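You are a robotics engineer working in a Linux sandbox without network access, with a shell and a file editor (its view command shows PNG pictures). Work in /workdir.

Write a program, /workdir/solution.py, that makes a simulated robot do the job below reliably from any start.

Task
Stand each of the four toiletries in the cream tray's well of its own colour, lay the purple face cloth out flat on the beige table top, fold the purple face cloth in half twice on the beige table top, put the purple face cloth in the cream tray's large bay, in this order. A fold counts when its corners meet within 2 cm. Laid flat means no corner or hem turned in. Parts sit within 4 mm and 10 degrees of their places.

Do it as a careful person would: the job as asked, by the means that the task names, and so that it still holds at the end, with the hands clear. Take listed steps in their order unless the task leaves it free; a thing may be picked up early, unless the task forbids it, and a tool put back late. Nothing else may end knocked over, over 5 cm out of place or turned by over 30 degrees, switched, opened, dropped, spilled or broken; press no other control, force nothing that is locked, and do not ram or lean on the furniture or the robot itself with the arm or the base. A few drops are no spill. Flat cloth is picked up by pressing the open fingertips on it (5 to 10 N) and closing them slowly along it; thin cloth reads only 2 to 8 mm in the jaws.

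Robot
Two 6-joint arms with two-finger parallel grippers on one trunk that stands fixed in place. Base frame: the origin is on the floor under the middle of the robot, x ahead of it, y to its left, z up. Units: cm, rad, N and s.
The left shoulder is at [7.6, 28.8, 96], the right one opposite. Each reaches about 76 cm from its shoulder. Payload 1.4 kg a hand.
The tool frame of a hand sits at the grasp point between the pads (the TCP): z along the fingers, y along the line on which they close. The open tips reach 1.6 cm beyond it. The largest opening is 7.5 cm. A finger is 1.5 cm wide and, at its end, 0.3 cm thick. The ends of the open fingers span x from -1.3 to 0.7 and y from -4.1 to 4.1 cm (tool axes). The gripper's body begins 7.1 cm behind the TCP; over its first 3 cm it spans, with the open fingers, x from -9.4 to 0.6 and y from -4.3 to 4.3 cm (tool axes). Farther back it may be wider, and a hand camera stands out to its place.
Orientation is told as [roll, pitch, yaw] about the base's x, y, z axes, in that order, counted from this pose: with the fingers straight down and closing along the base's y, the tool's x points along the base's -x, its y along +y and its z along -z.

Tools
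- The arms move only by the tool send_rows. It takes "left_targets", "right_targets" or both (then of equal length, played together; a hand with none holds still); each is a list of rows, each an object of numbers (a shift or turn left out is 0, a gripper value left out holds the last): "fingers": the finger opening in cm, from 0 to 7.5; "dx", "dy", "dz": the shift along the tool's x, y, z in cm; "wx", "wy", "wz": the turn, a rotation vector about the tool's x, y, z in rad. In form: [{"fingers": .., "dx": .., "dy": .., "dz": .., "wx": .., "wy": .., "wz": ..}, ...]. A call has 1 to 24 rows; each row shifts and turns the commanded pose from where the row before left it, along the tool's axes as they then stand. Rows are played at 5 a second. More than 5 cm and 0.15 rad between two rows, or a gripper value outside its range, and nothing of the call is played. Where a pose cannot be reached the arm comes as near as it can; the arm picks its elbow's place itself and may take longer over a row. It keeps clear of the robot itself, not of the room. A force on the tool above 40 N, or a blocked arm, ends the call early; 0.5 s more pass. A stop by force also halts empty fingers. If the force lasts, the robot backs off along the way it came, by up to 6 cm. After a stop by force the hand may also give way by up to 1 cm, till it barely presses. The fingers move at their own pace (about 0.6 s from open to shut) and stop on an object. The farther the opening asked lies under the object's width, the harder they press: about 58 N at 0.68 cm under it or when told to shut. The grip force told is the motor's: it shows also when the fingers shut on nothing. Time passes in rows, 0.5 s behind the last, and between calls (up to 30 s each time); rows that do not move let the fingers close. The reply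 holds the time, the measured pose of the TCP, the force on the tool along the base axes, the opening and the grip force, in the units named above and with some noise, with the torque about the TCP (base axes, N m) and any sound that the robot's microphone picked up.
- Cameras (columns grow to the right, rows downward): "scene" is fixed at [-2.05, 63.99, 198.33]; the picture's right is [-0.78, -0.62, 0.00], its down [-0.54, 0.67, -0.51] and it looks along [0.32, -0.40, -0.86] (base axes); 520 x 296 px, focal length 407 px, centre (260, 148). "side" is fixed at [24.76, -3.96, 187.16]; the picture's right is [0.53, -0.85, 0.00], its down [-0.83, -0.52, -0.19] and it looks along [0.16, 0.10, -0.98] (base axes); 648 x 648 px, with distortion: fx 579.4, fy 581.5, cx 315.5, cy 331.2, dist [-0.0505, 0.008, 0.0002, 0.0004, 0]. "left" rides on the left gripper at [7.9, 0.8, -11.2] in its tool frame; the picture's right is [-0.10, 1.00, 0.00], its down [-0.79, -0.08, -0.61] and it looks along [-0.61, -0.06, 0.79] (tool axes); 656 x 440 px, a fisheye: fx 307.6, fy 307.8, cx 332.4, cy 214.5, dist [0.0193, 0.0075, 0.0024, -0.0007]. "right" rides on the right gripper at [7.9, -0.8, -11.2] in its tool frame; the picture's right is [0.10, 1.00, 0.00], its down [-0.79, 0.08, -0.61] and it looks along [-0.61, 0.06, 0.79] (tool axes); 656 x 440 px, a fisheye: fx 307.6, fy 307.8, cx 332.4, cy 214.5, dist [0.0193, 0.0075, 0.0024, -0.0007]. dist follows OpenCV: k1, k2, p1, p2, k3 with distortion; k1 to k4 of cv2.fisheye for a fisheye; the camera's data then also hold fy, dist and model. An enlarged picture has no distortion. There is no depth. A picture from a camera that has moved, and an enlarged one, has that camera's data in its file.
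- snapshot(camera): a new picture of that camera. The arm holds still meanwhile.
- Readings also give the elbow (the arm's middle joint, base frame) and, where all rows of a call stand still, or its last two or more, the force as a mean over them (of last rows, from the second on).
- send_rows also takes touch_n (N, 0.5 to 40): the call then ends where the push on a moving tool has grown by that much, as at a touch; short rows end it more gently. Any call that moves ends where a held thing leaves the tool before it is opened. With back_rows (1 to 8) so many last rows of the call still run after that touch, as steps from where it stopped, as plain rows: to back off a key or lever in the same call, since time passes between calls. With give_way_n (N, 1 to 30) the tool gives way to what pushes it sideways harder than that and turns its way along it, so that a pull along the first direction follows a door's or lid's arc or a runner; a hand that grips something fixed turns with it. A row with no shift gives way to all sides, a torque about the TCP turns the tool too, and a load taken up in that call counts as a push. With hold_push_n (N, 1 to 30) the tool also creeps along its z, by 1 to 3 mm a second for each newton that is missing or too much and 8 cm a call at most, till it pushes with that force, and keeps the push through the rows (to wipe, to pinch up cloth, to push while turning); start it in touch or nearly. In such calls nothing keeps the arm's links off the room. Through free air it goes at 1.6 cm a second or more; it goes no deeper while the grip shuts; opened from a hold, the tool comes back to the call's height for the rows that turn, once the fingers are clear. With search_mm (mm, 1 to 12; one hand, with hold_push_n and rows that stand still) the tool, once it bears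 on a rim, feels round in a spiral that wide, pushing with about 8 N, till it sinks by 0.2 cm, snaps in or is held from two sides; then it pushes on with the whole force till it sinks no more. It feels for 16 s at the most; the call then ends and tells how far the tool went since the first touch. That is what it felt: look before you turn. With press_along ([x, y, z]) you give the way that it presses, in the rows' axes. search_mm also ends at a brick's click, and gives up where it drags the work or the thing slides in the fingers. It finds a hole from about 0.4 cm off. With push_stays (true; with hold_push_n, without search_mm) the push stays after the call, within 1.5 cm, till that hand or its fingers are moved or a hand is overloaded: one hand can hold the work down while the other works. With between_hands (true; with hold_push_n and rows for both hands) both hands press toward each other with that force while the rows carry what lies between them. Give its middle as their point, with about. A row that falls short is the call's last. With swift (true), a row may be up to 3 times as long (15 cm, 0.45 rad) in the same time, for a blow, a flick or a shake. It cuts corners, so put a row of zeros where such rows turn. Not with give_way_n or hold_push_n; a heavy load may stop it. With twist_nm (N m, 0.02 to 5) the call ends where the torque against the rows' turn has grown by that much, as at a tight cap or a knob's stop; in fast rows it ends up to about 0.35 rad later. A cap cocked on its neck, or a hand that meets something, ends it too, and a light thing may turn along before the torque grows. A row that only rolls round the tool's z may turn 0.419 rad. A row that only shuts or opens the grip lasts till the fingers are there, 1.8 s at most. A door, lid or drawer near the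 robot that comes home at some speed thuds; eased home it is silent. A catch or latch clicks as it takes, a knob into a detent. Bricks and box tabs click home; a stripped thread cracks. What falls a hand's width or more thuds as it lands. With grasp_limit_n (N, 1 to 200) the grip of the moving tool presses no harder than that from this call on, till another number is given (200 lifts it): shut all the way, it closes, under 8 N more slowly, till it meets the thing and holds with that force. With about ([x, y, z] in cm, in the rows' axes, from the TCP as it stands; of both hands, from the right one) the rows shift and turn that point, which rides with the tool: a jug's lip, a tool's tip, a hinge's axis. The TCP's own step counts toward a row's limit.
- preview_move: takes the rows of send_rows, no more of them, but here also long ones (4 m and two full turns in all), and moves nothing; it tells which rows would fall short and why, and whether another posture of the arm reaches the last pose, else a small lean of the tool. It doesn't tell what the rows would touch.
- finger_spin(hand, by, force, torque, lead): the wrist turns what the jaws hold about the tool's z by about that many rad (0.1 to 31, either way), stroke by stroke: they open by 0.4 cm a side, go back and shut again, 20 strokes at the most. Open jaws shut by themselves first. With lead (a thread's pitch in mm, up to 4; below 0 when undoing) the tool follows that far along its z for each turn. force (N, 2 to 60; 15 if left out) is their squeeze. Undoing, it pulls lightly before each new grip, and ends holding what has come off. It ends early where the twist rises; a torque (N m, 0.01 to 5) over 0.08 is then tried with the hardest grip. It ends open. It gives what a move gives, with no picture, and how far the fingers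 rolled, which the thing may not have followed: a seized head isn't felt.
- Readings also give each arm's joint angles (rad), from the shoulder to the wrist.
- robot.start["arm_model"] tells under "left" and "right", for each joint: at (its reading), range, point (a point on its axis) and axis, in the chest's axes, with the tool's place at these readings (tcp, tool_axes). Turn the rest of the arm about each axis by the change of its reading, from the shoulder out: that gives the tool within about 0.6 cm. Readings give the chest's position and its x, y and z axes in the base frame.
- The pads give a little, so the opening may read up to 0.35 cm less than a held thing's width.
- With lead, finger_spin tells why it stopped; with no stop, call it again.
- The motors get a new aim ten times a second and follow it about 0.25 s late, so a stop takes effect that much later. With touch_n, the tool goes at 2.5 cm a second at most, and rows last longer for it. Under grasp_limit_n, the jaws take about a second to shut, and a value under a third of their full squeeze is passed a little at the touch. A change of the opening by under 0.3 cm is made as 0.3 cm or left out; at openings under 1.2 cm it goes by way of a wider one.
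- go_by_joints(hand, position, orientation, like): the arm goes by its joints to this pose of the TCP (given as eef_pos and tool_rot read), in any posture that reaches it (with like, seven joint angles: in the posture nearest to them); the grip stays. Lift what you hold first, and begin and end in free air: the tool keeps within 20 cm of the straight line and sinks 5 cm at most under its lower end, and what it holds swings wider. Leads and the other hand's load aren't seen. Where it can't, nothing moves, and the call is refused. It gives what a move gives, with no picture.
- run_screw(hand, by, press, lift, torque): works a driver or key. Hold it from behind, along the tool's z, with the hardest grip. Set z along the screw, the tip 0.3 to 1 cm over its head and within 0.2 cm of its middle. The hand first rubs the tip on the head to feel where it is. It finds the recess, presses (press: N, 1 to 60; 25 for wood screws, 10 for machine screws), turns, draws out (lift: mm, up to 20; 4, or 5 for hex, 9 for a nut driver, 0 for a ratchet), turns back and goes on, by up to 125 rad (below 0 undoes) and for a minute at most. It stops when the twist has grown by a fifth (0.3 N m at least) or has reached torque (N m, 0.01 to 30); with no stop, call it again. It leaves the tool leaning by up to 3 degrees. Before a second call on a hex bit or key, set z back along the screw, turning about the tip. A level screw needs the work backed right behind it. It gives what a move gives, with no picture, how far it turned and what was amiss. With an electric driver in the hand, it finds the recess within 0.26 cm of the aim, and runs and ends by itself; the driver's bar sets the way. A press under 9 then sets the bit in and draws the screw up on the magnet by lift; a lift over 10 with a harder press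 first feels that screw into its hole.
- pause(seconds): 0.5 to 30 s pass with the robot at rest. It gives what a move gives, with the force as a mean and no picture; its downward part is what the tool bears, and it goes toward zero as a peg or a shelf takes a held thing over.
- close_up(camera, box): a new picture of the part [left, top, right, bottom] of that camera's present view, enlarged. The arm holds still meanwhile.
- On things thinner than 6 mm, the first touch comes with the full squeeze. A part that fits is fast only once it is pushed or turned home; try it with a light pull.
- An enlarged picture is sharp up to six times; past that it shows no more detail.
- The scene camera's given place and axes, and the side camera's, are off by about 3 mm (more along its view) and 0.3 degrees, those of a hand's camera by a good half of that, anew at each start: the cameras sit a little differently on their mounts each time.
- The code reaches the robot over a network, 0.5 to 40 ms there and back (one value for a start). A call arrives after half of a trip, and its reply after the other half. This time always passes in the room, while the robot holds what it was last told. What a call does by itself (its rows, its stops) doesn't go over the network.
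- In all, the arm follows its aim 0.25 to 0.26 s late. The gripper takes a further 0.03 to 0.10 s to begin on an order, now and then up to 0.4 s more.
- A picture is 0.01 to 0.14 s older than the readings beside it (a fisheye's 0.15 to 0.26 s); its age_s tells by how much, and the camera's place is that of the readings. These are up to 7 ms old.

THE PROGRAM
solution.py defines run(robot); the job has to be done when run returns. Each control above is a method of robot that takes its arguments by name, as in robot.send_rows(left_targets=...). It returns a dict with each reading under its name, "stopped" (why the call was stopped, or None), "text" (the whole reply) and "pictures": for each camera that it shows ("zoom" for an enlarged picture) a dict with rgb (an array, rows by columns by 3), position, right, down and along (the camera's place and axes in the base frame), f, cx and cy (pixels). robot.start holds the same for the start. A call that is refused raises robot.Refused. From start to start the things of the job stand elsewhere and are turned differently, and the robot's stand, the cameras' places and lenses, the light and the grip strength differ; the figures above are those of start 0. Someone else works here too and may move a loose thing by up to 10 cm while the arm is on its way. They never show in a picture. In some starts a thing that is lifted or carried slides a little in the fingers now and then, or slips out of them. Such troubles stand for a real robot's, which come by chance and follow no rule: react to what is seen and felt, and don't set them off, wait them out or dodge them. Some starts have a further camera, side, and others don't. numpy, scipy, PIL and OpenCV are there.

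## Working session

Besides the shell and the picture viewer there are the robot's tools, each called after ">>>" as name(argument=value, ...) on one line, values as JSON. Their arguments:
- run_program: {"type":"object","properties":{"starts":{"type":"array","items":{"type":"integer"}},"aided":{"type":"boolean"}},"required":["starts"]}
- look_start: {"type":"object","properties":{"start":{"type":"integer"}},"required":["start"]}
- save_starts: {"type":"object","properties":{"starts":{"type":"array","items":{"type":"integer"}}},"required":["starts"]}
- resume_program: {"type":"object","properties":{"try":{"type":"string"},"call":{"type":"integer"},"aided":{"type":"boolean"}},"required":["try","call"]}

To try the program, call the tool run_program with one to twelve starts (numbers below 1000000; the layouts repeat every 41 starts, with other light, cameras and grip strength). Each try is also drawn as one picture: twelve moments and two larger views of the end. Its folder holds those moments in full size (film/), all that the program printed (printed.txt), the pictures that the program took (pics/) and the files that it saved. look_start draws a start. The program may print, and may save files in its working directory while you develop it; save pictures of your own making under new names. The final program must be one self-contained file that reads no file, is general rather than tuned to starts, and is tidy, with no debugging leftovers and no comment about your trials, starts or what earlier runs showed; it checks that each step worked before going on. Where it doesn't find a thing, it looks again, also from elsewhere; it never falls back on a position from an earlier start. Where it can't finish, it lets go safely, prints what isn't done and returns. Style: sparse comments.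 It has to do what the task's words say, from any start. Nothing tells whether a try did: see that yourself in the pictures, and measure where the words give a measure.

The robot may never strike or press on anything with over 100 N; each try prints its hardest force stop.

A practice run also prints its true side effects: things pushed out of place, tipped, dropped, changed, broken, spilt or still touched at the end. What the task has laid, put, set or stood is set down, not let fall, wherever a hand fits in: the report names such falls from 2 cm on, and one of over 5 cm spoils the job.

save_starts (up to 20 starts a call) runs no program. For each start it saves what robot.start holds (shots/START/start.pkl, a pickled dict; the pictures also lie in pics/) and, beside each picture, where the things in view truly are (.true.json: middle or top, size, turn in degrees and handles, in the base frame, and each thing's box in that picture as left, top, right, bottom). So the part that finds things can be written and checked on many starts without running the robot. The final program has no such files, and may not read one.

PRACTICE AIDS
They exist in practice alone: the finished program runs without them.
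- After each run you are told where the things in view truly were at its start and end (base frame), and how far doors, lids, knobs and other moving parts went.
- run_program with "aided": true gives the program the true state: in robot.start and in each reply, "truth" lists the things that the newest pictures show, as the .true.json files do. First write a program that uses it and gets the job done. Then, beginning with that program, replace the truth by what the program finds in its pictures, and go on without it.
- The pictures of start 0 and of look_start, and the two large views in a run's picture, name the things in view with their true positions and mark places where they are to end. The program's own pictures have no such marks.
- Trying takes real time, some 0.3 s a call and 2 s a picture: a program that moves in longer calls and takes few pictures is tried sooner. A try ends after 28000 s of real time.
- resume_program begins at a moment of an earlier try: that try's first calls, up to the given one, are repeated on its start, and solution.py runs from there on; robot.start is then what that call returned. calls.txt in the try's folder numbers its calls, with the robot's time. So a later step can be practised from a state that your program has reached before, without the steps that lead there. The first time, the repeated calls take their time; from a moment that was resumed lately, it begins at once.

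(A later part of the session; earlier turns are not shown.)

```bash
cd /workdir; cat src/e_arm.py src/f_bot.py
```

```text
def hand_shape(opening):
    """Balls (x, y, z, radius) that cover the hand and the space that its fingers close over, in tool axes."""
    balls = [(x, side * (opening / 2 + 0.08 * back), 1.6 - back, 0.3) for back in (0.3, 1.6, 3.1, 4.6, 6.1, 7.6)
             for x in np.linspace(0.4, -0.9 - 0.5 * back, 2 + int(back / 2.5)) for side in (-1, 0, 1)]
    balls += [(x, y, -8.1, 1.0) for x in np.linspace(-8.4, -0.4, 5) for y in np.linspace(-3.6, 3.6, 5)]
    balls += [(x, y, -11.5, 2.2) for x in (-7.4, -4.4, -1.4) for y in (-4, 0, 4)]
    return np.array(balls + [(-4.1, 0, -15, 4.5), (-4.1, 0, -21, 5), (3.5, 0, -13, 2), (7.9, 0, -11.2, 2.8)])


class Arm:
    """One arm's readings, and where its hand truly is once the joint offsets are allowed for."""
    GIVE = np.array([0, 0.24, 0.17, 0.45, 1.2, 0]) / 1000

    def __init__(self, name, start, world):
        self.name, self.world = name, world
        self.kin = Kinematics(start['arm_model'][name], np.array(start['chest position']))
        self.slack, self.tint, self.held, self.aim = np.zeros(6), None, None, None
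        # The offsets tilt the hand but leave its grasp point true at a pose in the middle of the reach.
        self.middle = self.kin.inverse(lifted(self.kin.base + [33, 0], 90), DOWN)[0]
        p, _, points, axes = self.kin.forward(self.middle)
        self.zeroing, self.middle_sag = np.cross(axes, p - points).T, self.sag(self.middle)
        self.read(start)

    def read(self, reply):
        n = self.name
        self.read_p = np.array(reply[n + '_eef_pos'], float)
        self.read_R = Rotation.from_euler('xyz', reply[n + '_tool_rot']).as_matrix() @ DOWN
        self.read_q = np.array(reply[n + '_joint angles'])[Kinematics.JOINTS]
        self.opening = reply[n + '_opening']
        self.force = np.array(reply.get(n + '_mean force', reply[n + '_contact_force']))

    def sag(self, q):
        """How far the hand's weight bends each joint."""
        p, R, points, axes = self.kin.forward(q)
        return self.GIVE * (np.cross(UP, p + R @ [-2, 0, -13] - points) * axes).sum(1)

    def error(self, q, offsets, slack):
        """The shift and turn from the pose that is read at these joint angles to the true one."""
        true = q + offsets + slack + self.sag(q) - self.middle_sag
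        p, R, _, _ = self.kin.forward(np.array([q, true, self.middle, self.middle + offsets]))
        return p[1] - p[0] - (p[3] - p[2]), R[1] @ R[0].T

    def corrected(self, offsets, slack):
        shift, rotation = self.error(self.read_q, offsets, slack)
        return self.read_p + shift, rotation @ self.read_R

    @property
    def pose(self):
        return self.corrected(self.world.offsets(self.name), self.slack)

    @property
    def tip(self):
        p, R = self.pose
        return p + R @ TIP

    def joints(self):
        return self.kin.refine(*self.pose, self.read_q, 3)[0]

    def heading(self, p):
        return bearing(np.asarray(p)[..., :2] - self.kin.base)

    def as_read(self, p, R):
        """What the readings will be when the hand truly has this pose."""
        offsets = self.world.offsets(self.name)
        q, margin = self.kin.inverse(p, R)
        shift, rotation = self.error(q - offsets if margin > -0.5 else self.read_q, offsets, self.slack)
        return p - shift, rotation.T @ R

    def load(self):
        colour, foot, axis = self.held
        p, R = self.pose
        return colour, p + R @ foot, R @ axis

    def hold(self, colour, foot, axis):
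        p, R = self.pose
        self.held = colour, R.T @ (foot - p), R.T @ axis

    def notice_slide(self, opening_before):
        """Fingers that have closed further on their load have slid from its body to its cap."""
        if self.held and self.opening < opening_before - 0.3:
            colour, foot, axis = self.held
            self.held = colour, foot - axis * max(TOILETRIES[colour][1] + 0.5 + foot @ axis, 0), axis
            return True
        return False

    def holds(self):
        """Whether the fingers still have the toiletry, if only by its cap."""
        return self.opening > 2 * TOILETRIES[self.held[0]][0] * CAP_SHARE - 0.5

    def balls(self, q, opening):
        p, R, joints, _ = self.kin.forward(q)
        shape = hand_shape(opening)
        forearm = joints[..., 3:4, :] + (joints[..., 2:3, :] - joints[..., 3:4, :]) * np.linspace(0, 1, 5)[:, None]
        centres = np.concatenate([p[..., None, :] + shape[:, :3] @ flipped(R), forearm], -2)
        return centres, np.r_[shape[:, 3], [4.5] * 5]

    def solve(self, p, R, elbow):
        """Joint angles for these poses, and which of them are within easy reach."""
        q, margin = self.kin.inverse(p, R)
        read = q - self.world.offsets(self.name)
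        free = np.minimum(read - self.kin.range[:, 0], self.kin.range[:, 1] - read).min(-1)
        return q, (np.minimum(margin, free) > 0.04) & (q[..., 2] > elbow)

    def gaps(self, q, opening, ignore=(), flying=False):
        """The clearance of hand and forearm. When `flying`, the fingertips and the load must keep off the table too."""
        centres, radii = self.balls(q, opening)
        gaps = self.world.clearance(centres, ignore) - radii
        gaps = np.where((radii > 0.5) | flying, np.minimum(gaps, centres[..., 2] - radii - TABLE_Z), gaps).min(-1)
        stand = np.maximum(centres[..., 0] - PLATE[0], centres[..., 2] - PLATE[2]) - radii
        gaps = np.where(stand.min(-1) > 1.2, gaps, np.minimum(gaps, -1))
        if flying and self.held:
            p, R = self.kin.forward(q)[:2]
            hull = p[..., None, :] + cylinder(*self.held, 0) @ flipped(R)
            gaps = np.minimum(gaps, np.minimum(self.world.clearance(hull, ignore), hull[..., 2] - TABLE_Z - 1).min(-1))
        return gaps

    def room(self, p, R, opening, ignore=(), elbow=0.8, flying=False):
        """The clearance at these poses; far below zero where they are out of easy reach."""
        q, good = self.solve(p, R, elbow)
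        room = np.full(good.shape, -99.0)
        if good.any():
            room[good] = self.gaps(q[good], opening, ignore, flying)
        return room

    def column(self, q, levels):
        """Joint angles that raise the hand from `q` to each level, drawn in and leaned out only as the reach demands."""
        p, R = self.kin.forward(q)[:2]
        pull, lean = (a.ravel() for a in np.meshgrid([0, 0.7, 1.5, 2.5, 4, 6, 8, 11, 14, 18], rad([0, 6, 14, 25])))
        out = lifted(toward(self.heading(p)), 0)
        raised, good = self.solve(lifted(p - pull[:, None] * out, 0) + levels[:, None, None] * UP,
                                  turn(lean[:, None] * np.cross(out, UP)) @ R, 0.7)
        best = np.where(good, pull + 25 * lean, np.inf).argmin(1)
        column = [q]
        for k, level in enumerate(levels):
            column.append(raised[k, best[k]] if level > p[2] + 0.3 and good[k].any() else column[-1])
        return np.array(column[1:])

    def route(self, p, R, opening, step):
        """Poses that lead to the goal as low as there is room for; None if every way is blocked."""
        goal, margin = self.kin.inverse(p, R)
        if margin < -0.05:
            return None
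        levels = min(self.pose[0][2], p[2]) + np.array([0, 1.2, 2.5, 4, 5.5, 7.5, 9.5, 12, 14.5, 17, 20, 23])
        ends = [self.column(q, np.minimum(levels, 103)) for q in (self.joints(), goal)]
        tucked = [np.tile(self.kin.inverse(lifted(self.kin.base + 15 * toward(a), 99), tool(a))[0], (len(levels), 1))
                  for a in (self.heading(self.pose[0]), self.heading(p))]
        for stops in (ends, ends[:1] + tucked + ends[1:]):
            grid = np.concatenate([np.linspace(a, b, 2 + int(np.abs(b - a).max() / 0.035))[:-1] for a, b in zip(stops, stops[1:])] + [ends[1][None]])
            places, axes = self.kin.forward(grid)[:2]
            way = cheapest_way(places, self.gaps(grid, opening, flying=True), 0.04 if self.held else 0.004)
            if way:
                return thinned([(places[node], axes[node]) for node in way[:-1]] + [(p, R)], step)
        return None


def cheapest_way(places, gaps, dread):
    """Nodes (stage, level) through a grid of hand places, from the foot of its first column to the foot of its last."""
    risk = np.maximum(2.6 - gaps, 0) ** 2 + dread * (places[..., 2] - TABLE_Z) + 1e6 * (gaps < 0.25)
    climb = [0.25 * (places[i, :, 2] - places[i, 0, 2]) + np.cumsum(np.maximum(min(gaps[i, 0], 0.5) - 0.3 - gaps[i], 0)) * fear
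             for i, fear in ((0, 100), (-1, 1e6))]
    total, came = climb[0] + np.minimum(risk[0], 30), []
    levels = np.arange(len(total))
    for stage in risk[1:]:
        options = total + np.where(np.abs(levels[:, None] - levels) > 1, np.inf, 0.15 * np.abs(levels[:, None] - levels))
        came.append(options.argmin(1))
        total = options.min(1) + stage
    total += climb[1]
    if total.min() > 1e5:
        return None
    way = [total.argmin()]
    for before in came[::-1]:
        way.insert(0, before[way[0]])
    return [(0, k) for k in range(way[0])] + list(enumerate(way)) + [(len(came), k) for k in range(way[-1] - 1, -1, -1)]


def rows_between(a, b, step):
    return max(norm(b[0] - a[0]) / step, norm(rotvec(a[1].T @ b[1])) / 0.14)


def thinned(poses, step):
    """Leaves out the poses that one straight row passes anyway."""
    kept = poses[:1]
    for pose, following in zip(poses[1:], poses[2:]):
        stray = norm(np.cross(pose[0] - kept[-1][0], unit(following[0] - kept[-1][0])))
        if rows_between(kept[-1], following, step) > 0.97 or stray > 0.4:
            kept.append(pose)
    return kept[1:] + poses[-1:]


class Trouble(Exception):
    """A step did not work; the caller looks again and has another try."""


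class Hopeless(Exception):
    """Further tries would not help."""


class Bot:
    """Moves the hands to true poses and takes corrected pictures."""

    def __init__(self, robot):
        pictures = robot.start['pictures']
        self.room_views = [FixedView(pictures[name]) for name in ('scene', 'side') if name in pictures]
        self.robot, self.world = robot, World(find_table(self.room_views))
        self.left, self.right = self.arms = [Arm(n, robot.start, self.world) for n in ('left', 'right')]
        self.stopped, self.forced = None, False

    def other(self, arm):
        return self.right if arm is self.left else self.left

    def send(self, rows, **options):
        try:
            reply = self.robot.send_rows(**{arm.name + '_targets': r for arm, r in rows.items()}, **options)
        except self.robot.Refused as refusal:
            raise Trouble(f'refused: {refusal}')
        openings = [arm.opening for arm in self.arms]
        for arm in self.arms:
            arm.read(reply)
        self.stopped = reply['stopped'] or next((str(v) for k, v in reply.items() if 'out of reach' in k), None)
        self.forced = bool(reply['stopped']) and 'held thing' not in self.stopped
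        trace('send', self, rows, reply)
        if any([arm.notice_slide(opening) for arm, opening in zip(self.arms, openings)]):
            raise Trouble('the load has slid in the fingers')
        return self.stopped is None

    def play(self, paths, step=4.0, fingers=None, rest=0, press=False, **options):
        """Runs the hands together through lists of poses, with one opening or one for the start and for each pose.
        With `press` the next move starts from this one's aim."""
        aims = {arm: [arm.aim or (arm.read_p, arm.read_R)] + [arm.as_read(*pose) for pose in path] for arm, path in paths.items()}
        rows, firsts = {arm: [] for arm in aims}, []
        for i in range(max(map(len, aims.values())) - 1):
            legs = {arm: (a[min(i, len(a) - 1)], a[min(i + 1, len(a) - 1)]) for arm, a in aims.items()}
            need = max(rows_between(a, b, step) for a, b in legs.values())
            firsts.append(max(map(len, rows.values())))
            for arm, (a, b) in legs.items():
                p, R = blend(a, b, np.linspace(0, 1, math.ceil(need) + 1)) if need > 0.003 else ([], [])
                for k in range(len(p) - 1):
                    values = np.r_[R[k].T @ (p[k + 1] - p[k]), rotvec(R[k].T @ R[k + 1])]
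                    rows[arm].append(dict(zip(('dx', 'dy', 'dz', 'wx', 'wy', 'wz'), values.tolist())))
        for arm, r in rows.items():
            end = len(r)
            r += [{} for _ in range(max(rest, not r))]
            for k, opening in zip(firsts + [end], [] if fingers is None else np.atleast_1d(fingers)):
                r[k]['fingers'] = float(opening)
            arm.aim = None
        for i in range(0, len(r), 24):
            if not self.send({arm: r[i:i + 24] for arm, r in rows.items()}, **options):
                return False
        for arm in aims:
            arm.aim = aims[arm][-1] if press else None
        return True

    def move(self, arm, p, R=None, **options):
        return self.play({arm: [(np.asarray(p, float), arm.pose[1] if R is None else R)]}, **options)

    def rise(self, heights, **options):
        """Raises hands to these heights, {arm: z}."""
        paths = {}
        for arm, z in heights.items():
            levels = np.linspace(arm.pose[0][2], z, 2 + int(max(z - arm.pose[0][2], 0) / 2.4))[1:]
            paths[arm] = list(zip(*arm.kin.forward(arm.column(arm.joints(), levels))[:2]))
        return self.play(paths, **options)

    def grip(self, arms, opening, rest=1):
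        self.send({arm: [{'fingers': float(opening)}] + [{} for _ in range(rest)] for arm in arms})

    def go(self, goals, fingers=None, rest=1):
        """Takes hands to poses in free air along planned ways; one after the other if they hinder each other."""
        def astray(arm):
            return norm(arm.pose[0] - goals[arm][0]) > 2.0 or norm(rotvec(arm.pose[1].T @ goals[arm][1])) > 0.15

        cramped = fingers is not None and any(arm.gaps(arm.joints(), fingers) < 1 and fingers > arm.opening + 0.3 for arm in goals)
        for attempt, arms in enumerate([list(goals)] + [[arm] for arm in goals] * 2):
            if attempt and not astray(arms[0]):
                continue
            step = 3.0 if any(arm.held for arm in arms) else 4.6
            paths = {arm: arm.route(*goals[arm], max(arm.opening, 0 if cramped else fingers or 0), step) for arm in arms}
            for arm, path in paths.items():
                arm.slack = np.zeros(6)
                if path is None:
                    raise Trouble(f'no free way for the {arm.name} hand')
            self.play(paths, step, None if cramped else fingers, rest)
            if self.forced:
                raise Trouble(f'stopped on the way: {self.stopped}')
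        if any(astray(arm) for arm in goals):
            raise Trouble(f'a hand falls short: {self.stopped}')
        if cramped:
            self.grip(goals, fingers, 2)

    def settle(self, arm, p, R, within=0.1):
        """Repeats a short move till the soft joints have got there."""
        for _ in range(4):
            self.move(arm, p, R, step=2.5, rest=1)
            if norm(arm.pose[0] - p) < within or self.stopped:
                break

    def park(self, *arms):
        goals = {}
        for arm in arms:
            heading = 1.0 * np.sign(arm.kin.base[1])
            p = lifted(arm.kin.base + 19 * toward(heading), 99.0)
            if norm(arm.pose[0] - p) > 3:
                goals[arm] = p, tool(heading)
        if goals:
            self.go(goals, rest=0)

    def make_way(self, arm, *places):
        other = self.other(arm)
        if any(np.sign(other.kin.base[1]) * (other.pose[0][1] - p[1]) < 32 for p in places):
            self.park(other)

    def look(self, arm):
        view = View(self.robot.snapshot(camera=arm.name)['pictures'][arm.name], arm.tint)
        arm.tint = view.tint
        other = self.other(arm)
        view.hidden |= view.behind(*other.balls(other.joints(), other.opening))
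        self.world.digest(arm, view)
        trace('look', self, arm, view)
        return view

    def enlarge(self, arm, point, half):
        """A sharp picture of what lies within `half` cm of a point."""
        view = self.look(arm)
        uv, size = view.project(point), half * view.focal[0] / norm(point - view.origin)
        box = np.clip([uv - size, uv + size], 0, view.raw.shape[1::-1]).astype(int).ravel().tolist()
        picture = self.robot.close_up(camera=arm.name, box=box)['pictures']['zoom']
        close = FixedView({**picture, 'position': view.origin, **dict(zip(('right', 'down', 'along'), view.axes.T))})
        close.tint = view.tint
        return close

    def lookout(self, arm, target, turned=0.0, ahead=14.0, height=98.0):
        """A free pose whose camera has `target` in plain view, about `ahead` cm in front of it."""
        heading = arm.heading(target)
        yaw, lean, away, z = (a.ravel() for a in np.meshgrid(heading + turned + rad([0, -20, 20, -45, 45, -70, 70]), rad([0, 15, 30]),
                                                             [ahead, ahead + 6, ahead + 13, ahead + 21], [height, height - 4]))
        R = tool(yaw, lean)
        p = lifted(target[:2] - toward(yaw) * (away + 20 * lean)[:, None], z) - (R @ CAMERA) * [1, 1, 0]
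        cost = np.abs(yaw - heading - turned) + lean + (away - ahead) / 10 + (height - z) / 10
        cost[arm.room(p, R, 7.5, flying=True) < 2] = np.inf
        if not np.isfinite(cost.min()):
            raise Trouble(f'no place to look from for the {arm.name} hand')
        return p[cost.argmin()], R[cost.argmin()]

    def watch(self, targets, turned=0.0, ahead=14.0):
        """Views of places on the table, {arm: xy}."""
        goals = {arm: self.lookout(arm, np.asarray(xy, float), turned, ahead) for arm, xy in targets.items()}
        if len(goals) == 2 and norm(goals[self.left][0] - goals[self.right][0]) < 30:
            return [view for arm in goals for view in self.watch({arm: targets[arm]}, turned, ahead)]
        if len(goals) == 1:
            self.make_way(*goals.keys(), *(g[0] for g in goals.values()))
        self.go(goals, None if any(arm.held for arm in goals) else 7.5, rest=2)
        return [self.look(arm) for arm in goals]

    def scan(self, first=(), turned=0.0):
        """Views of the places `first`, then of all the table, one after another."""
        right_edge = self.world.pose('table')[1] - TABLE_SIZE[1] / 2
        columns = right_edge + np.array([14, 36, 58, 80, 100])
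        for x, y in [xy[:2] for xy in first] + [(38, y) for y in columns] + [(60, y) for y in columns[::-1]]:
            try:
                yield from self.watch({self.left if y > 3 else self.right: [x, y]}, turned)
            except Trouble:
                continue
```

```bash
cd /workdir; cat src/g_toiletries.py
```

```text
def grip_length(colour):
    return max(TOILETRIES[colour][1] - 3.0, 3.7)


def holds(colour, standing):
    """The ways to hold a toiletry: the fingers' angles to its axis, and its foot in tool axes."""
    if standing:
        leans, grip, deep = rad(np.arange(0, 56, 5)), grip_length(colour), 0.0
    else:
        r, h, _ = TOILETRIES[colour]
        leans, grip = (a.ravel() for a in np.meshgrid(rad(np.r_[-140:-34:5, 35:141:5]), [grip_length(colour) - 0.6, 0.45 * h, 1.8]))
        deep = max(2.3 - r, 0)
    return leans, np.c_[grip * np.sin(leans), 0 * leans, grip * np.cos(leans) + deep]


class Toiletries:
    """Finds the four toiletries and stands them in their wells."""

    def __init__(self, bot):
        self.bot, self.world = bot, bot.world
        self.cloth = np.zeros((0, 2))
        self.lost_at, self.failures = {}, collections.Counter()

    def missing(self):
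        held = {arm.held[0] for arm in self.bot.arms if arm.held}
        return set(TOILETRIES) - set(self.world.toiletries()) - held

    def note(self, view, may_lie=False):
        world = self.world
        for colour in sorted(self.missing() | {c for c, (_, axis) in world.loose.items() if upright(axis)}):
            found = (sighting if may_lie and colour not in world.loose else find_toiletry)(view, colour, world)
            if found is not None:
                world.loose[colour] = found
        v, u = np.nonzero(grown(view.colour('purple'), -4)[::4, ::4])
        xy = view.on_plane(np.c_[u, v] * 4.0, TABLE_Z + 1)
        self.cloth = np.r_[self.cloth, xy[(world.on_table(xy) > 0) & (norm(xy - view.origin[:2]) < 45)][::5]]

    def survey(self):
        bot, world, left, right = self.bot, self.world, self.bot.left, self.bot.right
        bot.move(right, right.pose[0] + [-5, 0, 1])
        bot.play({left: [(np.array([26, 26, 98.0]), tool(0.0)), (np.array([21, 45, 98.0]), tool(0.0))],
                  right: [(np.array([19, -33, 98.0]), tool(0.0)), (np.array([20, -22, 98.0]), tool(0.4))]}, rest=2)
        views = [bot.look(arm) for arm in bot.arms]
        for turned, ahead in ((0.0, 13), (-0.8, 14), (0.8, 16)):
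            targets = {arm: world.pose(name)[:2] if name in world.known else before_it
                       for arm, name, before_it in ((left, 'kit', [42, 45]), (right, 'red', [34, -12]))}
            views += bot.watch(targets, turned, ahead)
        world.leaflet = find_leaflet(views + bot.room_views[:1], world.pose('table'))
        for view in views:
            self.note(view)

    def hunt(self):
        """Looks over the table from place after place till everything is found."""
        for turned in (0.0, 0.7, -0.7):
            views = self.bot.scan([self.lost_at[c] for c in sorted(self.missing()) if c in self.lost_at], turned)
            while self.missing() or 'kit' not in self.world.known:
                view = next(views, None)
                if view is None:
                    break
                self.note(view, may_lie=True)
        if self.missing() or 'kit' not in self.world.known:
            raise Hopeless('not found: ' + (', '.join(f'the {c} toiletry' for c in sorted(self.missing())) or 'the cream tray'))

    def stances(self, arm, colour, goal, leans, feet, spare, stretch=0.0):
        """For each way of holding the toiletry, the cost and the best pose of the hand when the toiletry is at `goal`."""
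        foot, axis = goal
        if upright(axis):
            frame, spins = turn(arm.heading(foot) * UP), rad(np.arange(-135, 136, 15))
        else:
            frame, spins = turn(bearing(axis) * UP) @ turn([0, math.acos(axis[2]), 0]), np.array([0, np.pi])
        R = frame @ tool(*np.meshgrid(spins, leans))
        p, opening = foot - apply(R, feet[:, None]), min(2 * TOILETRIES[colour][0] + spare, 7.5)
        gap = arm.room(p, R, opening, [colour], 0.95 - stretch)
        for up, elbow in ((3, 0.88), (7, 0.72)):
            if (gap > 0.15).any():
                gap[gap > 0.15] = np.minimum(gap[gap > 0.15], arm.room(p[gap > 0.15] + up * UP, R[gap > 0.15], opening, [colour], elbow - stretch))
        slant = np.arccos(np.clip(-R[..., 2, 2], -1, 1))
        cost = 1.5 / (np.clip(gap, 0.15, 2.0) + 0.3) + 0.3 * np.abs(wrap(facing(R) - arm.heading(foot)))
        cost = np.where((gap > 0.15) & (slant < 1.0), cost + 0.7 * np.abs(slant - 0.2) + 6 * np.maximum(slant - 0.55, 0), np.inf)
        best = np.arange(len(leans)), cost.argmin(1)
        return cost[best], p[best], R[best]

    def plans(self, colour, at, goals):
        """(cost, goal, the hand's pose at the pick, arm) for carrying the toiletry from `at` to these goals."""
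        leans, feet = holds(colour, upright(at[1]))
        plans = []
        for arm in [arm for arm in self.bot.arms if norm(at[0][:2] - arm.kin.base) < 72]:
            cost, p, R = self.stances(arm, colour, at, leans, feet, 2.4)
            k = np.nonzero(np.isfinite(cost))[0]
            for goal in [goal for goal in goals if len(k) and norm(goal[0][:2] - arm.kin.base) < 72]:
                total = cost[k] + self.stances(arm, colour, goal, leans[k], feet[k], 1.2)[0]
                plans.append((total.min() + 0.7 * self.failures[colour, arm.name], goal, (p[k[total.argmin()]], R[k[total.argmin()]]), arm))
        return [plan for plan in plans if np.isfinite(plan[0])]

    def bare_places(self, colour, near=(34, 6)):
        """Places between the arms with nothing about them, the best first."""
        world = self.world
        xy = np.stack(np.mgrid[29:53:3.0, -18:32:3.0], -1).reshape(-1, 2)
        room = np.minimum(world.clearance(lifted(xy, 75.0), [colour]), world.on_table(xy))
        room = np.minimum(room, box_distance(within(world.pose('kit'), xy), KIT_HALF))
        if len(self.cloth):
            room = np.minimum(room, norm(xy[:, None] - self.cloth).min(1))
        cost, places = np.where(room > 4, norm(xy - near) / 10 - np.minimum(room, 10), np.inf), []
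        while len(places) < 4 and np.isfinite(cost.min()):
            places.append(xy[cost.argmin()])
            cost[norm(xy - places[-1]) < 5] = np.inf
        return places

    def options(self, colour):
        """Plans into the well, else to a place from which it can be reached, else to lay the toiletry more handily."""
        at, seat = self.world.loose[colour], (self.world.seat(colour), UP)
        r, h, _ = TOILETRIES[colour]
        found = self.plans(colour, at, [seat]) if upright(at[1]) else []
        if any(plan[0] < 3.5 for plan in found):
            return found
        spots = [xy for xy in self.bare_places(colour) if not upright(at[1]) or norm(xy - at[0][:2]) > 7]
        for cost, goal, *rest in self.plans(colour, at, [(lifted(xy, TABLE_Z), UP) for xy in spots]):
            onward = min((plan[0] for plan in self.plans(colour, goal, [seat])), default=20)
            found.append((cost + onward + 0.4, goal, *rest))
        if not found and not upright(at[1]):
            goals = [(lifted(xy - a * h / 2, TABLE_Z + r), lifted(a, 0)) for xy in spots[:2] for a in circle(12)]
            found = [(cost + 8 + 3 * goal[1][:2] @ unit(goal[0][:2] - arm.kin.base), goal, grasp, arm)
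                     for cost, goal, grasp, arm in self.plans(colour, at, goals)]
        return found

    def choose(self):
        """The next toiletry and its plan; the short ones go first, so that the tall ones are not in their way."""
        options = []
        for rank, colour in enumerate(TOILETRIES):
            if colour in self.world.loose and not any(option[0] < 3.0 + 0.3 * rank for option in options):
                options += [(cost + 0.3 * rank, colour, *rest) for cost, *rest in self.options(colour)]
        if not options:
            self.world.loose.clear()
            raise Trouble('no toiletry can be reached')
        return min(options, key=lambda option: option[0])[1:]

    def lose(self, colour, xy):
        self.world.loose.pop(colour, None)
        self.world.filled.discard(colour)
        self.lost_at[colour] = xy[:2]

    def pick(self, arm, colour, grasp):
        bot, world = self.bot, self.world
        (r, h, _), (foot, axis), (p, R) = TOILETRIES[colour], world.loose[colour], grasp
        wide = min(2 * r + 2.4, 7.5)
        bot.go({arm: (lifted(p, foot[2] + (h + 3.5 if upright(axis) else r + 4.5)), R)}, fingers=wide, rest=2)
        view = bot.look(arm)
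        seen = find_toiletry(view, colour, world, foot, 14, not upright(axis)) or sighting(view, colour, world, foot, 20)
        if seen is None:
            self.lose(colour, foot)
            raise Trouble(f'the {colour} one is not where it was')
        world.loose[colour] = seen
        if norm((seen[0] - foot)[:2]) > 1.5 or seen[1] @ axis < 0.97:
            raise Trouble(f'the {colour} one has moved')
        swing = turn(np.cross(axis, seen[1]) * UP)
        p, R = seen[0] + swing @ (p - foot), swing @ R
        if not bot.play({arm: [(lifted(p, arm.pose[0][2] - 0.7), R), (p, R)]}, step=2.0, rest=1):
            raise Trouble(f'met something at the {colour} one')
        if norm(arm.pose[0] - p) > 0.2:
            bot.settle(arm, p, R, 0.2)
        bot.grip([arm], 2 * r * CAP_SHARE - 0.9, rest=3)
        if abs(arm.opening - 2 * r + 0.1) > 0.45:
            bot.grip([arm], 7.5 if arm.opening > 2 * r else wide, rest=2)
            self.lose(colour, foot)
            raise Trouble(f'the fingers did not close on the {colour} one')
        arm.hold(colour, seen[0] + ((arm.pose[0] - seen[0] - seen[1] * grip_length(colour)) @ R[:, 1]) * R[:, 1], seen[1])
        del world.loose[colour]

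    def measure(self, arm, view):
        """Finds how the toiletry sits in the fingers; it may have slid or swung in them."""
        colour, foot, axis = arm.load()
        p, R = arm.pose
        fits = []
        for slid, swung in itertools.product((0, 0.7, 1.4, 2.1, -0.7), (0, -0.12, 0.12, -0.3, 0.3)):
            swing = turn(swung * R[:, 1])
            fit = fit_toiletry(view, colour, p + swing @ (foot - p) - slid * UP, swing @ axis, [0.3, 0.3, 0.3], 0.05, (FLANK, BASE, SHOULDER))
            fits.append((fit[2].sum() - 0.15 * norm(fit[0] - foot), *fit))
            if fits[0][3][[BASE, SHOULDER]].min() > 0.7 and fits[0][3][FLANK] > 0.3:
                break
        score, foot, axis, shares = max(fits, key=lambda f: f[0])
        trace('load', self.bot, arm, view, foot, axis, shares)
        if score > 1.0:
            arm.hold(colour, foot, axis)

    def stance(self, arm, goal):
        """The best axes for the hand that brings its load to `goal`, or None."""
        colour, foot, axis = arm.held
        for stretch in (0.0, 0.2):
            cost, _, R = self.stances(arm, colour, goal, np.array([math.atan2(-axis[0], -axis[2])]), foot[None], 1.2, stretch)
            if np.isfinite(cost[0]):
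                return R[0]
        return None

    @staticmethod
    def bringing(arm, foot, axis, R):
        """The tool pose nearest to the axes R at which the load has this foot and axis."""
        now = R @ arm.held[2]
        R = turn(unit(np.cross(now, axis)) * math.acos(min(now @ axis, 1.0))) @ R
        return foot - R @ arm.held[1], R

    def gate(self, arm, colour, R):
        """A pose near the well from which the camera sees its ring clear of the toiletry's foot."""
        r, seat = TOILETRIES[colour][0], self.world.seat(colour)
        sight = unit(R @ (arm.held[1] - CAMERA))
        across_sight = unit(np.cross(np.cross(sight, UP), sight))
        for up in (4.5, 6.5, 9, 12):
            shift = max(0.8 - (2 * r + 0.5) * sight[2] - (up - 1.75) * norm(sight[:2]), 0)
            pose = self.bringing(arm, seat + up * UP + shift * across_sight, UP, R)
            if arm.room(*pose, arm.opening, elbow=0.72, flying=True) > 0.7:
                return pose
        return self.bringing(arm, seat + 5.5 * UP, UP, R)

    def lower(self, arm, foot, axis, R):
        """Sets the load down; tells whether it got all the way."""
        self.bot.move(arm, *self.bringing(arm, foot + 0.5 * UP, axis, R), step=1.0, press=True)
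        self.bot.move(arm, *self.bringing(arm, foot - 0.5 * UP, axis, R), step=0.5, rest=1, press=True)
        return arm.load()[1][2] < foot[2] + 0.7

    def feel_for_well(self, arm, seat):
        down = arm.read_R.T @ -UP
        self.bot.send({arm: [{}] * 3}, hold_push_n=7, search_mm=6, press_along=down.tolist())
        arm.aim = None
        return arm.load()[1][2] < seat[2] + 0.7

    def let_go(self, arm):
        colour, foot, axis = arm.load()
        r, h, _ = TOILETRIES[colour]
        self.bot.move(arm, arm.pose[0] - 0.1 * UP)
        self.bot.grip([arm], 2 * r + 1.2, rest=2)
        arm.held = None
        self.bot.rise({arm: foot[2] + (h + 3.5 if upright(axis) else r + 4.5)}, step=2.5, rest=2)
        return self.bot.look(arm)

    def line_up(self, arm, colour, R):
        """Brings the load just over its ring; False if the tray has moved."""
        bot, world = self.bot, self.world
        bot.go({arm: self.bringing(arm, world.seat(colour) + 3.6 * UP, UP, R)}, rest=0)
        for _ in range(3):
            goal = lifted(world.seat(colour), RING_Z + 0.7)
            bot.settle(arm, *self.bringing(arm, goal, UP, R), 0.07)
            bot.look(arm)
            if norm((world.seat(colour) - goal)[:2]) > 1.2:
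                return False
            if norm((arm.load()[1] - world.seat(colour))[:2]) < 0.1:
                break
        return True

    def insert(self, arm):
        bot, world, colour = self.bot, self.world, arm.held[0]
        for attempt in range(5):
            seat = world.seat(colour)
            R = self.stance(arm, (seat, UP))
            if R is None:
                break
            bot.make_way(arm, seat)
            bot.go({arm: self.gate(arm, colour, R)}, rest=2)
            view = bot.look(arm)
            self.measure(arm, view)
            if 'kit' not in view.confirms and attempt % 2 == 0:
                bot.watch({arm: world.pose('kit')[:2]})
                continue
            if norm(world.seat(colour) - seat) > 2 or not (self.line_up(arm, colour, R) or attempt == 4):
                continue
            if self.lower(arm, world.seat(colour), UP, R) or self.feel_for_well(arm, world.seat(colour)):
                world.filled.add(colour)
                if not is_seated(self.let_go(arm), colour, world):
                    self.check_wells([colour])
                return
            bot.rise({arm: arm.pose[0][2] + 2})
        raise Trouble(f'the {colour} one does not go into its well')

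    def set_down(self, arm, goal):
        (foot, axis), colour = goal, arm.held[0]
        R = self.stance(arm, goal)
        if R is None:
            raise Trouble(f'the {colour} one cannot be set down there')
        self.bot.make_way(arm, foot)
        self.bot.go({arm: self.bringing(arm, foot + 3 * UP, axis, R)}, rest=2)
        self.measure(arm, self.bot.look(arm))
        self.lower(arm, foot, axis, R)
        self.world.loose[colour] = goal
        view = self.let_go(arm)
        seen = find_toiletry(view, colour, self.world, foot, 5, not upright(axis)) or sighting(view, colour, self.world, foot, 20)
        self.world.loose[colour] = seen or goal

    def put_aside(self, arm):
        """Sets the load down on a bare place, upright if the hold allows it; failing that, where it is."""
        colour, _, axis = arm.load()
        r, h, _ = TOILETRIES[colour]
        spots = self.bare_places(colour)
        goals = [(lifted(xy, TABLE_Z), UP) for xy in spots]
        goals += [(lifted(xy - a * h / 2, TABLE_Z + r), lifted(a, 0)) for xy in spots for a in circle(12)]
        goal = next((goal for goal in goals if self.stance(arm, goal) is not None), None)
        self.failures[colour, 'aside'] += 1
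        if goal is not None and self.failures[colour, 'aside'] % 3:
            return self.set_down(arm, goal)
        hull = cylinder(*arm.load(), 0)
        drop = hull[:, 2].min() - self.world.ground(hull.mean(0))
        self.bot.move(arm, arm.pose[0] - (drop + 0.3) * UP, step=1.0, rest=1, touch_n=12)
        self.lose(colour, arm.pose[0])
        self.let_go(arm)

    def free_hands(self):
        for arm in self.bot.arms:
            if arm.held and arm.holds():
                self.put_aside(arm)
            elif arm.held:
                self.lose(arm.held[0], arm.pose[0])
                arm.held = None

    def check_wells(self, colours):
        """Looks at the wells from up to three sides, and takes a toiletry that none shows seated for lost."""
        for turned in (0.0, 0.9, -0.9):
            if colours:
                view, = self.bot.watch({self.bot.left: np.mean([self.world.seat(c)[:2] for c in colours], 0)}, turned, 15)
                colours = [c for c in colours if not is_seated(view, c, self.world)]
        for colour in colours:
            self.lose(colour, self.world.seat(colour))
        return not colours

    def step(self):
        """Does the next thing; True once all four stand in their wells."""
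        self.free_hands()
        if len(self.world.filled) == len(TOILETRIES):
            return self.check_wells(sorted(TOILETRIES))
        self.hunt()
        colour, goal, grasp, arm = self.choose()
        trace('carry', self.bot, colour, arm.name, goal[0], goal[1], np.degrees(np.arccos(-grasp[1][2, 2])))
        to_well = norm(goal[0] - self.world.seat(colour)) < 1
        self.failures[colour, arm.name] += 1
        self.bot.make_way(arm, grasp[0], goal[0])
        self.pick(arm, colour, grasp)
        if to_well:
            self.insert(arm)
        else:
            self.set_down(arm, goal)
        self.failures[colour, arm.name] -= 1
        return False
```

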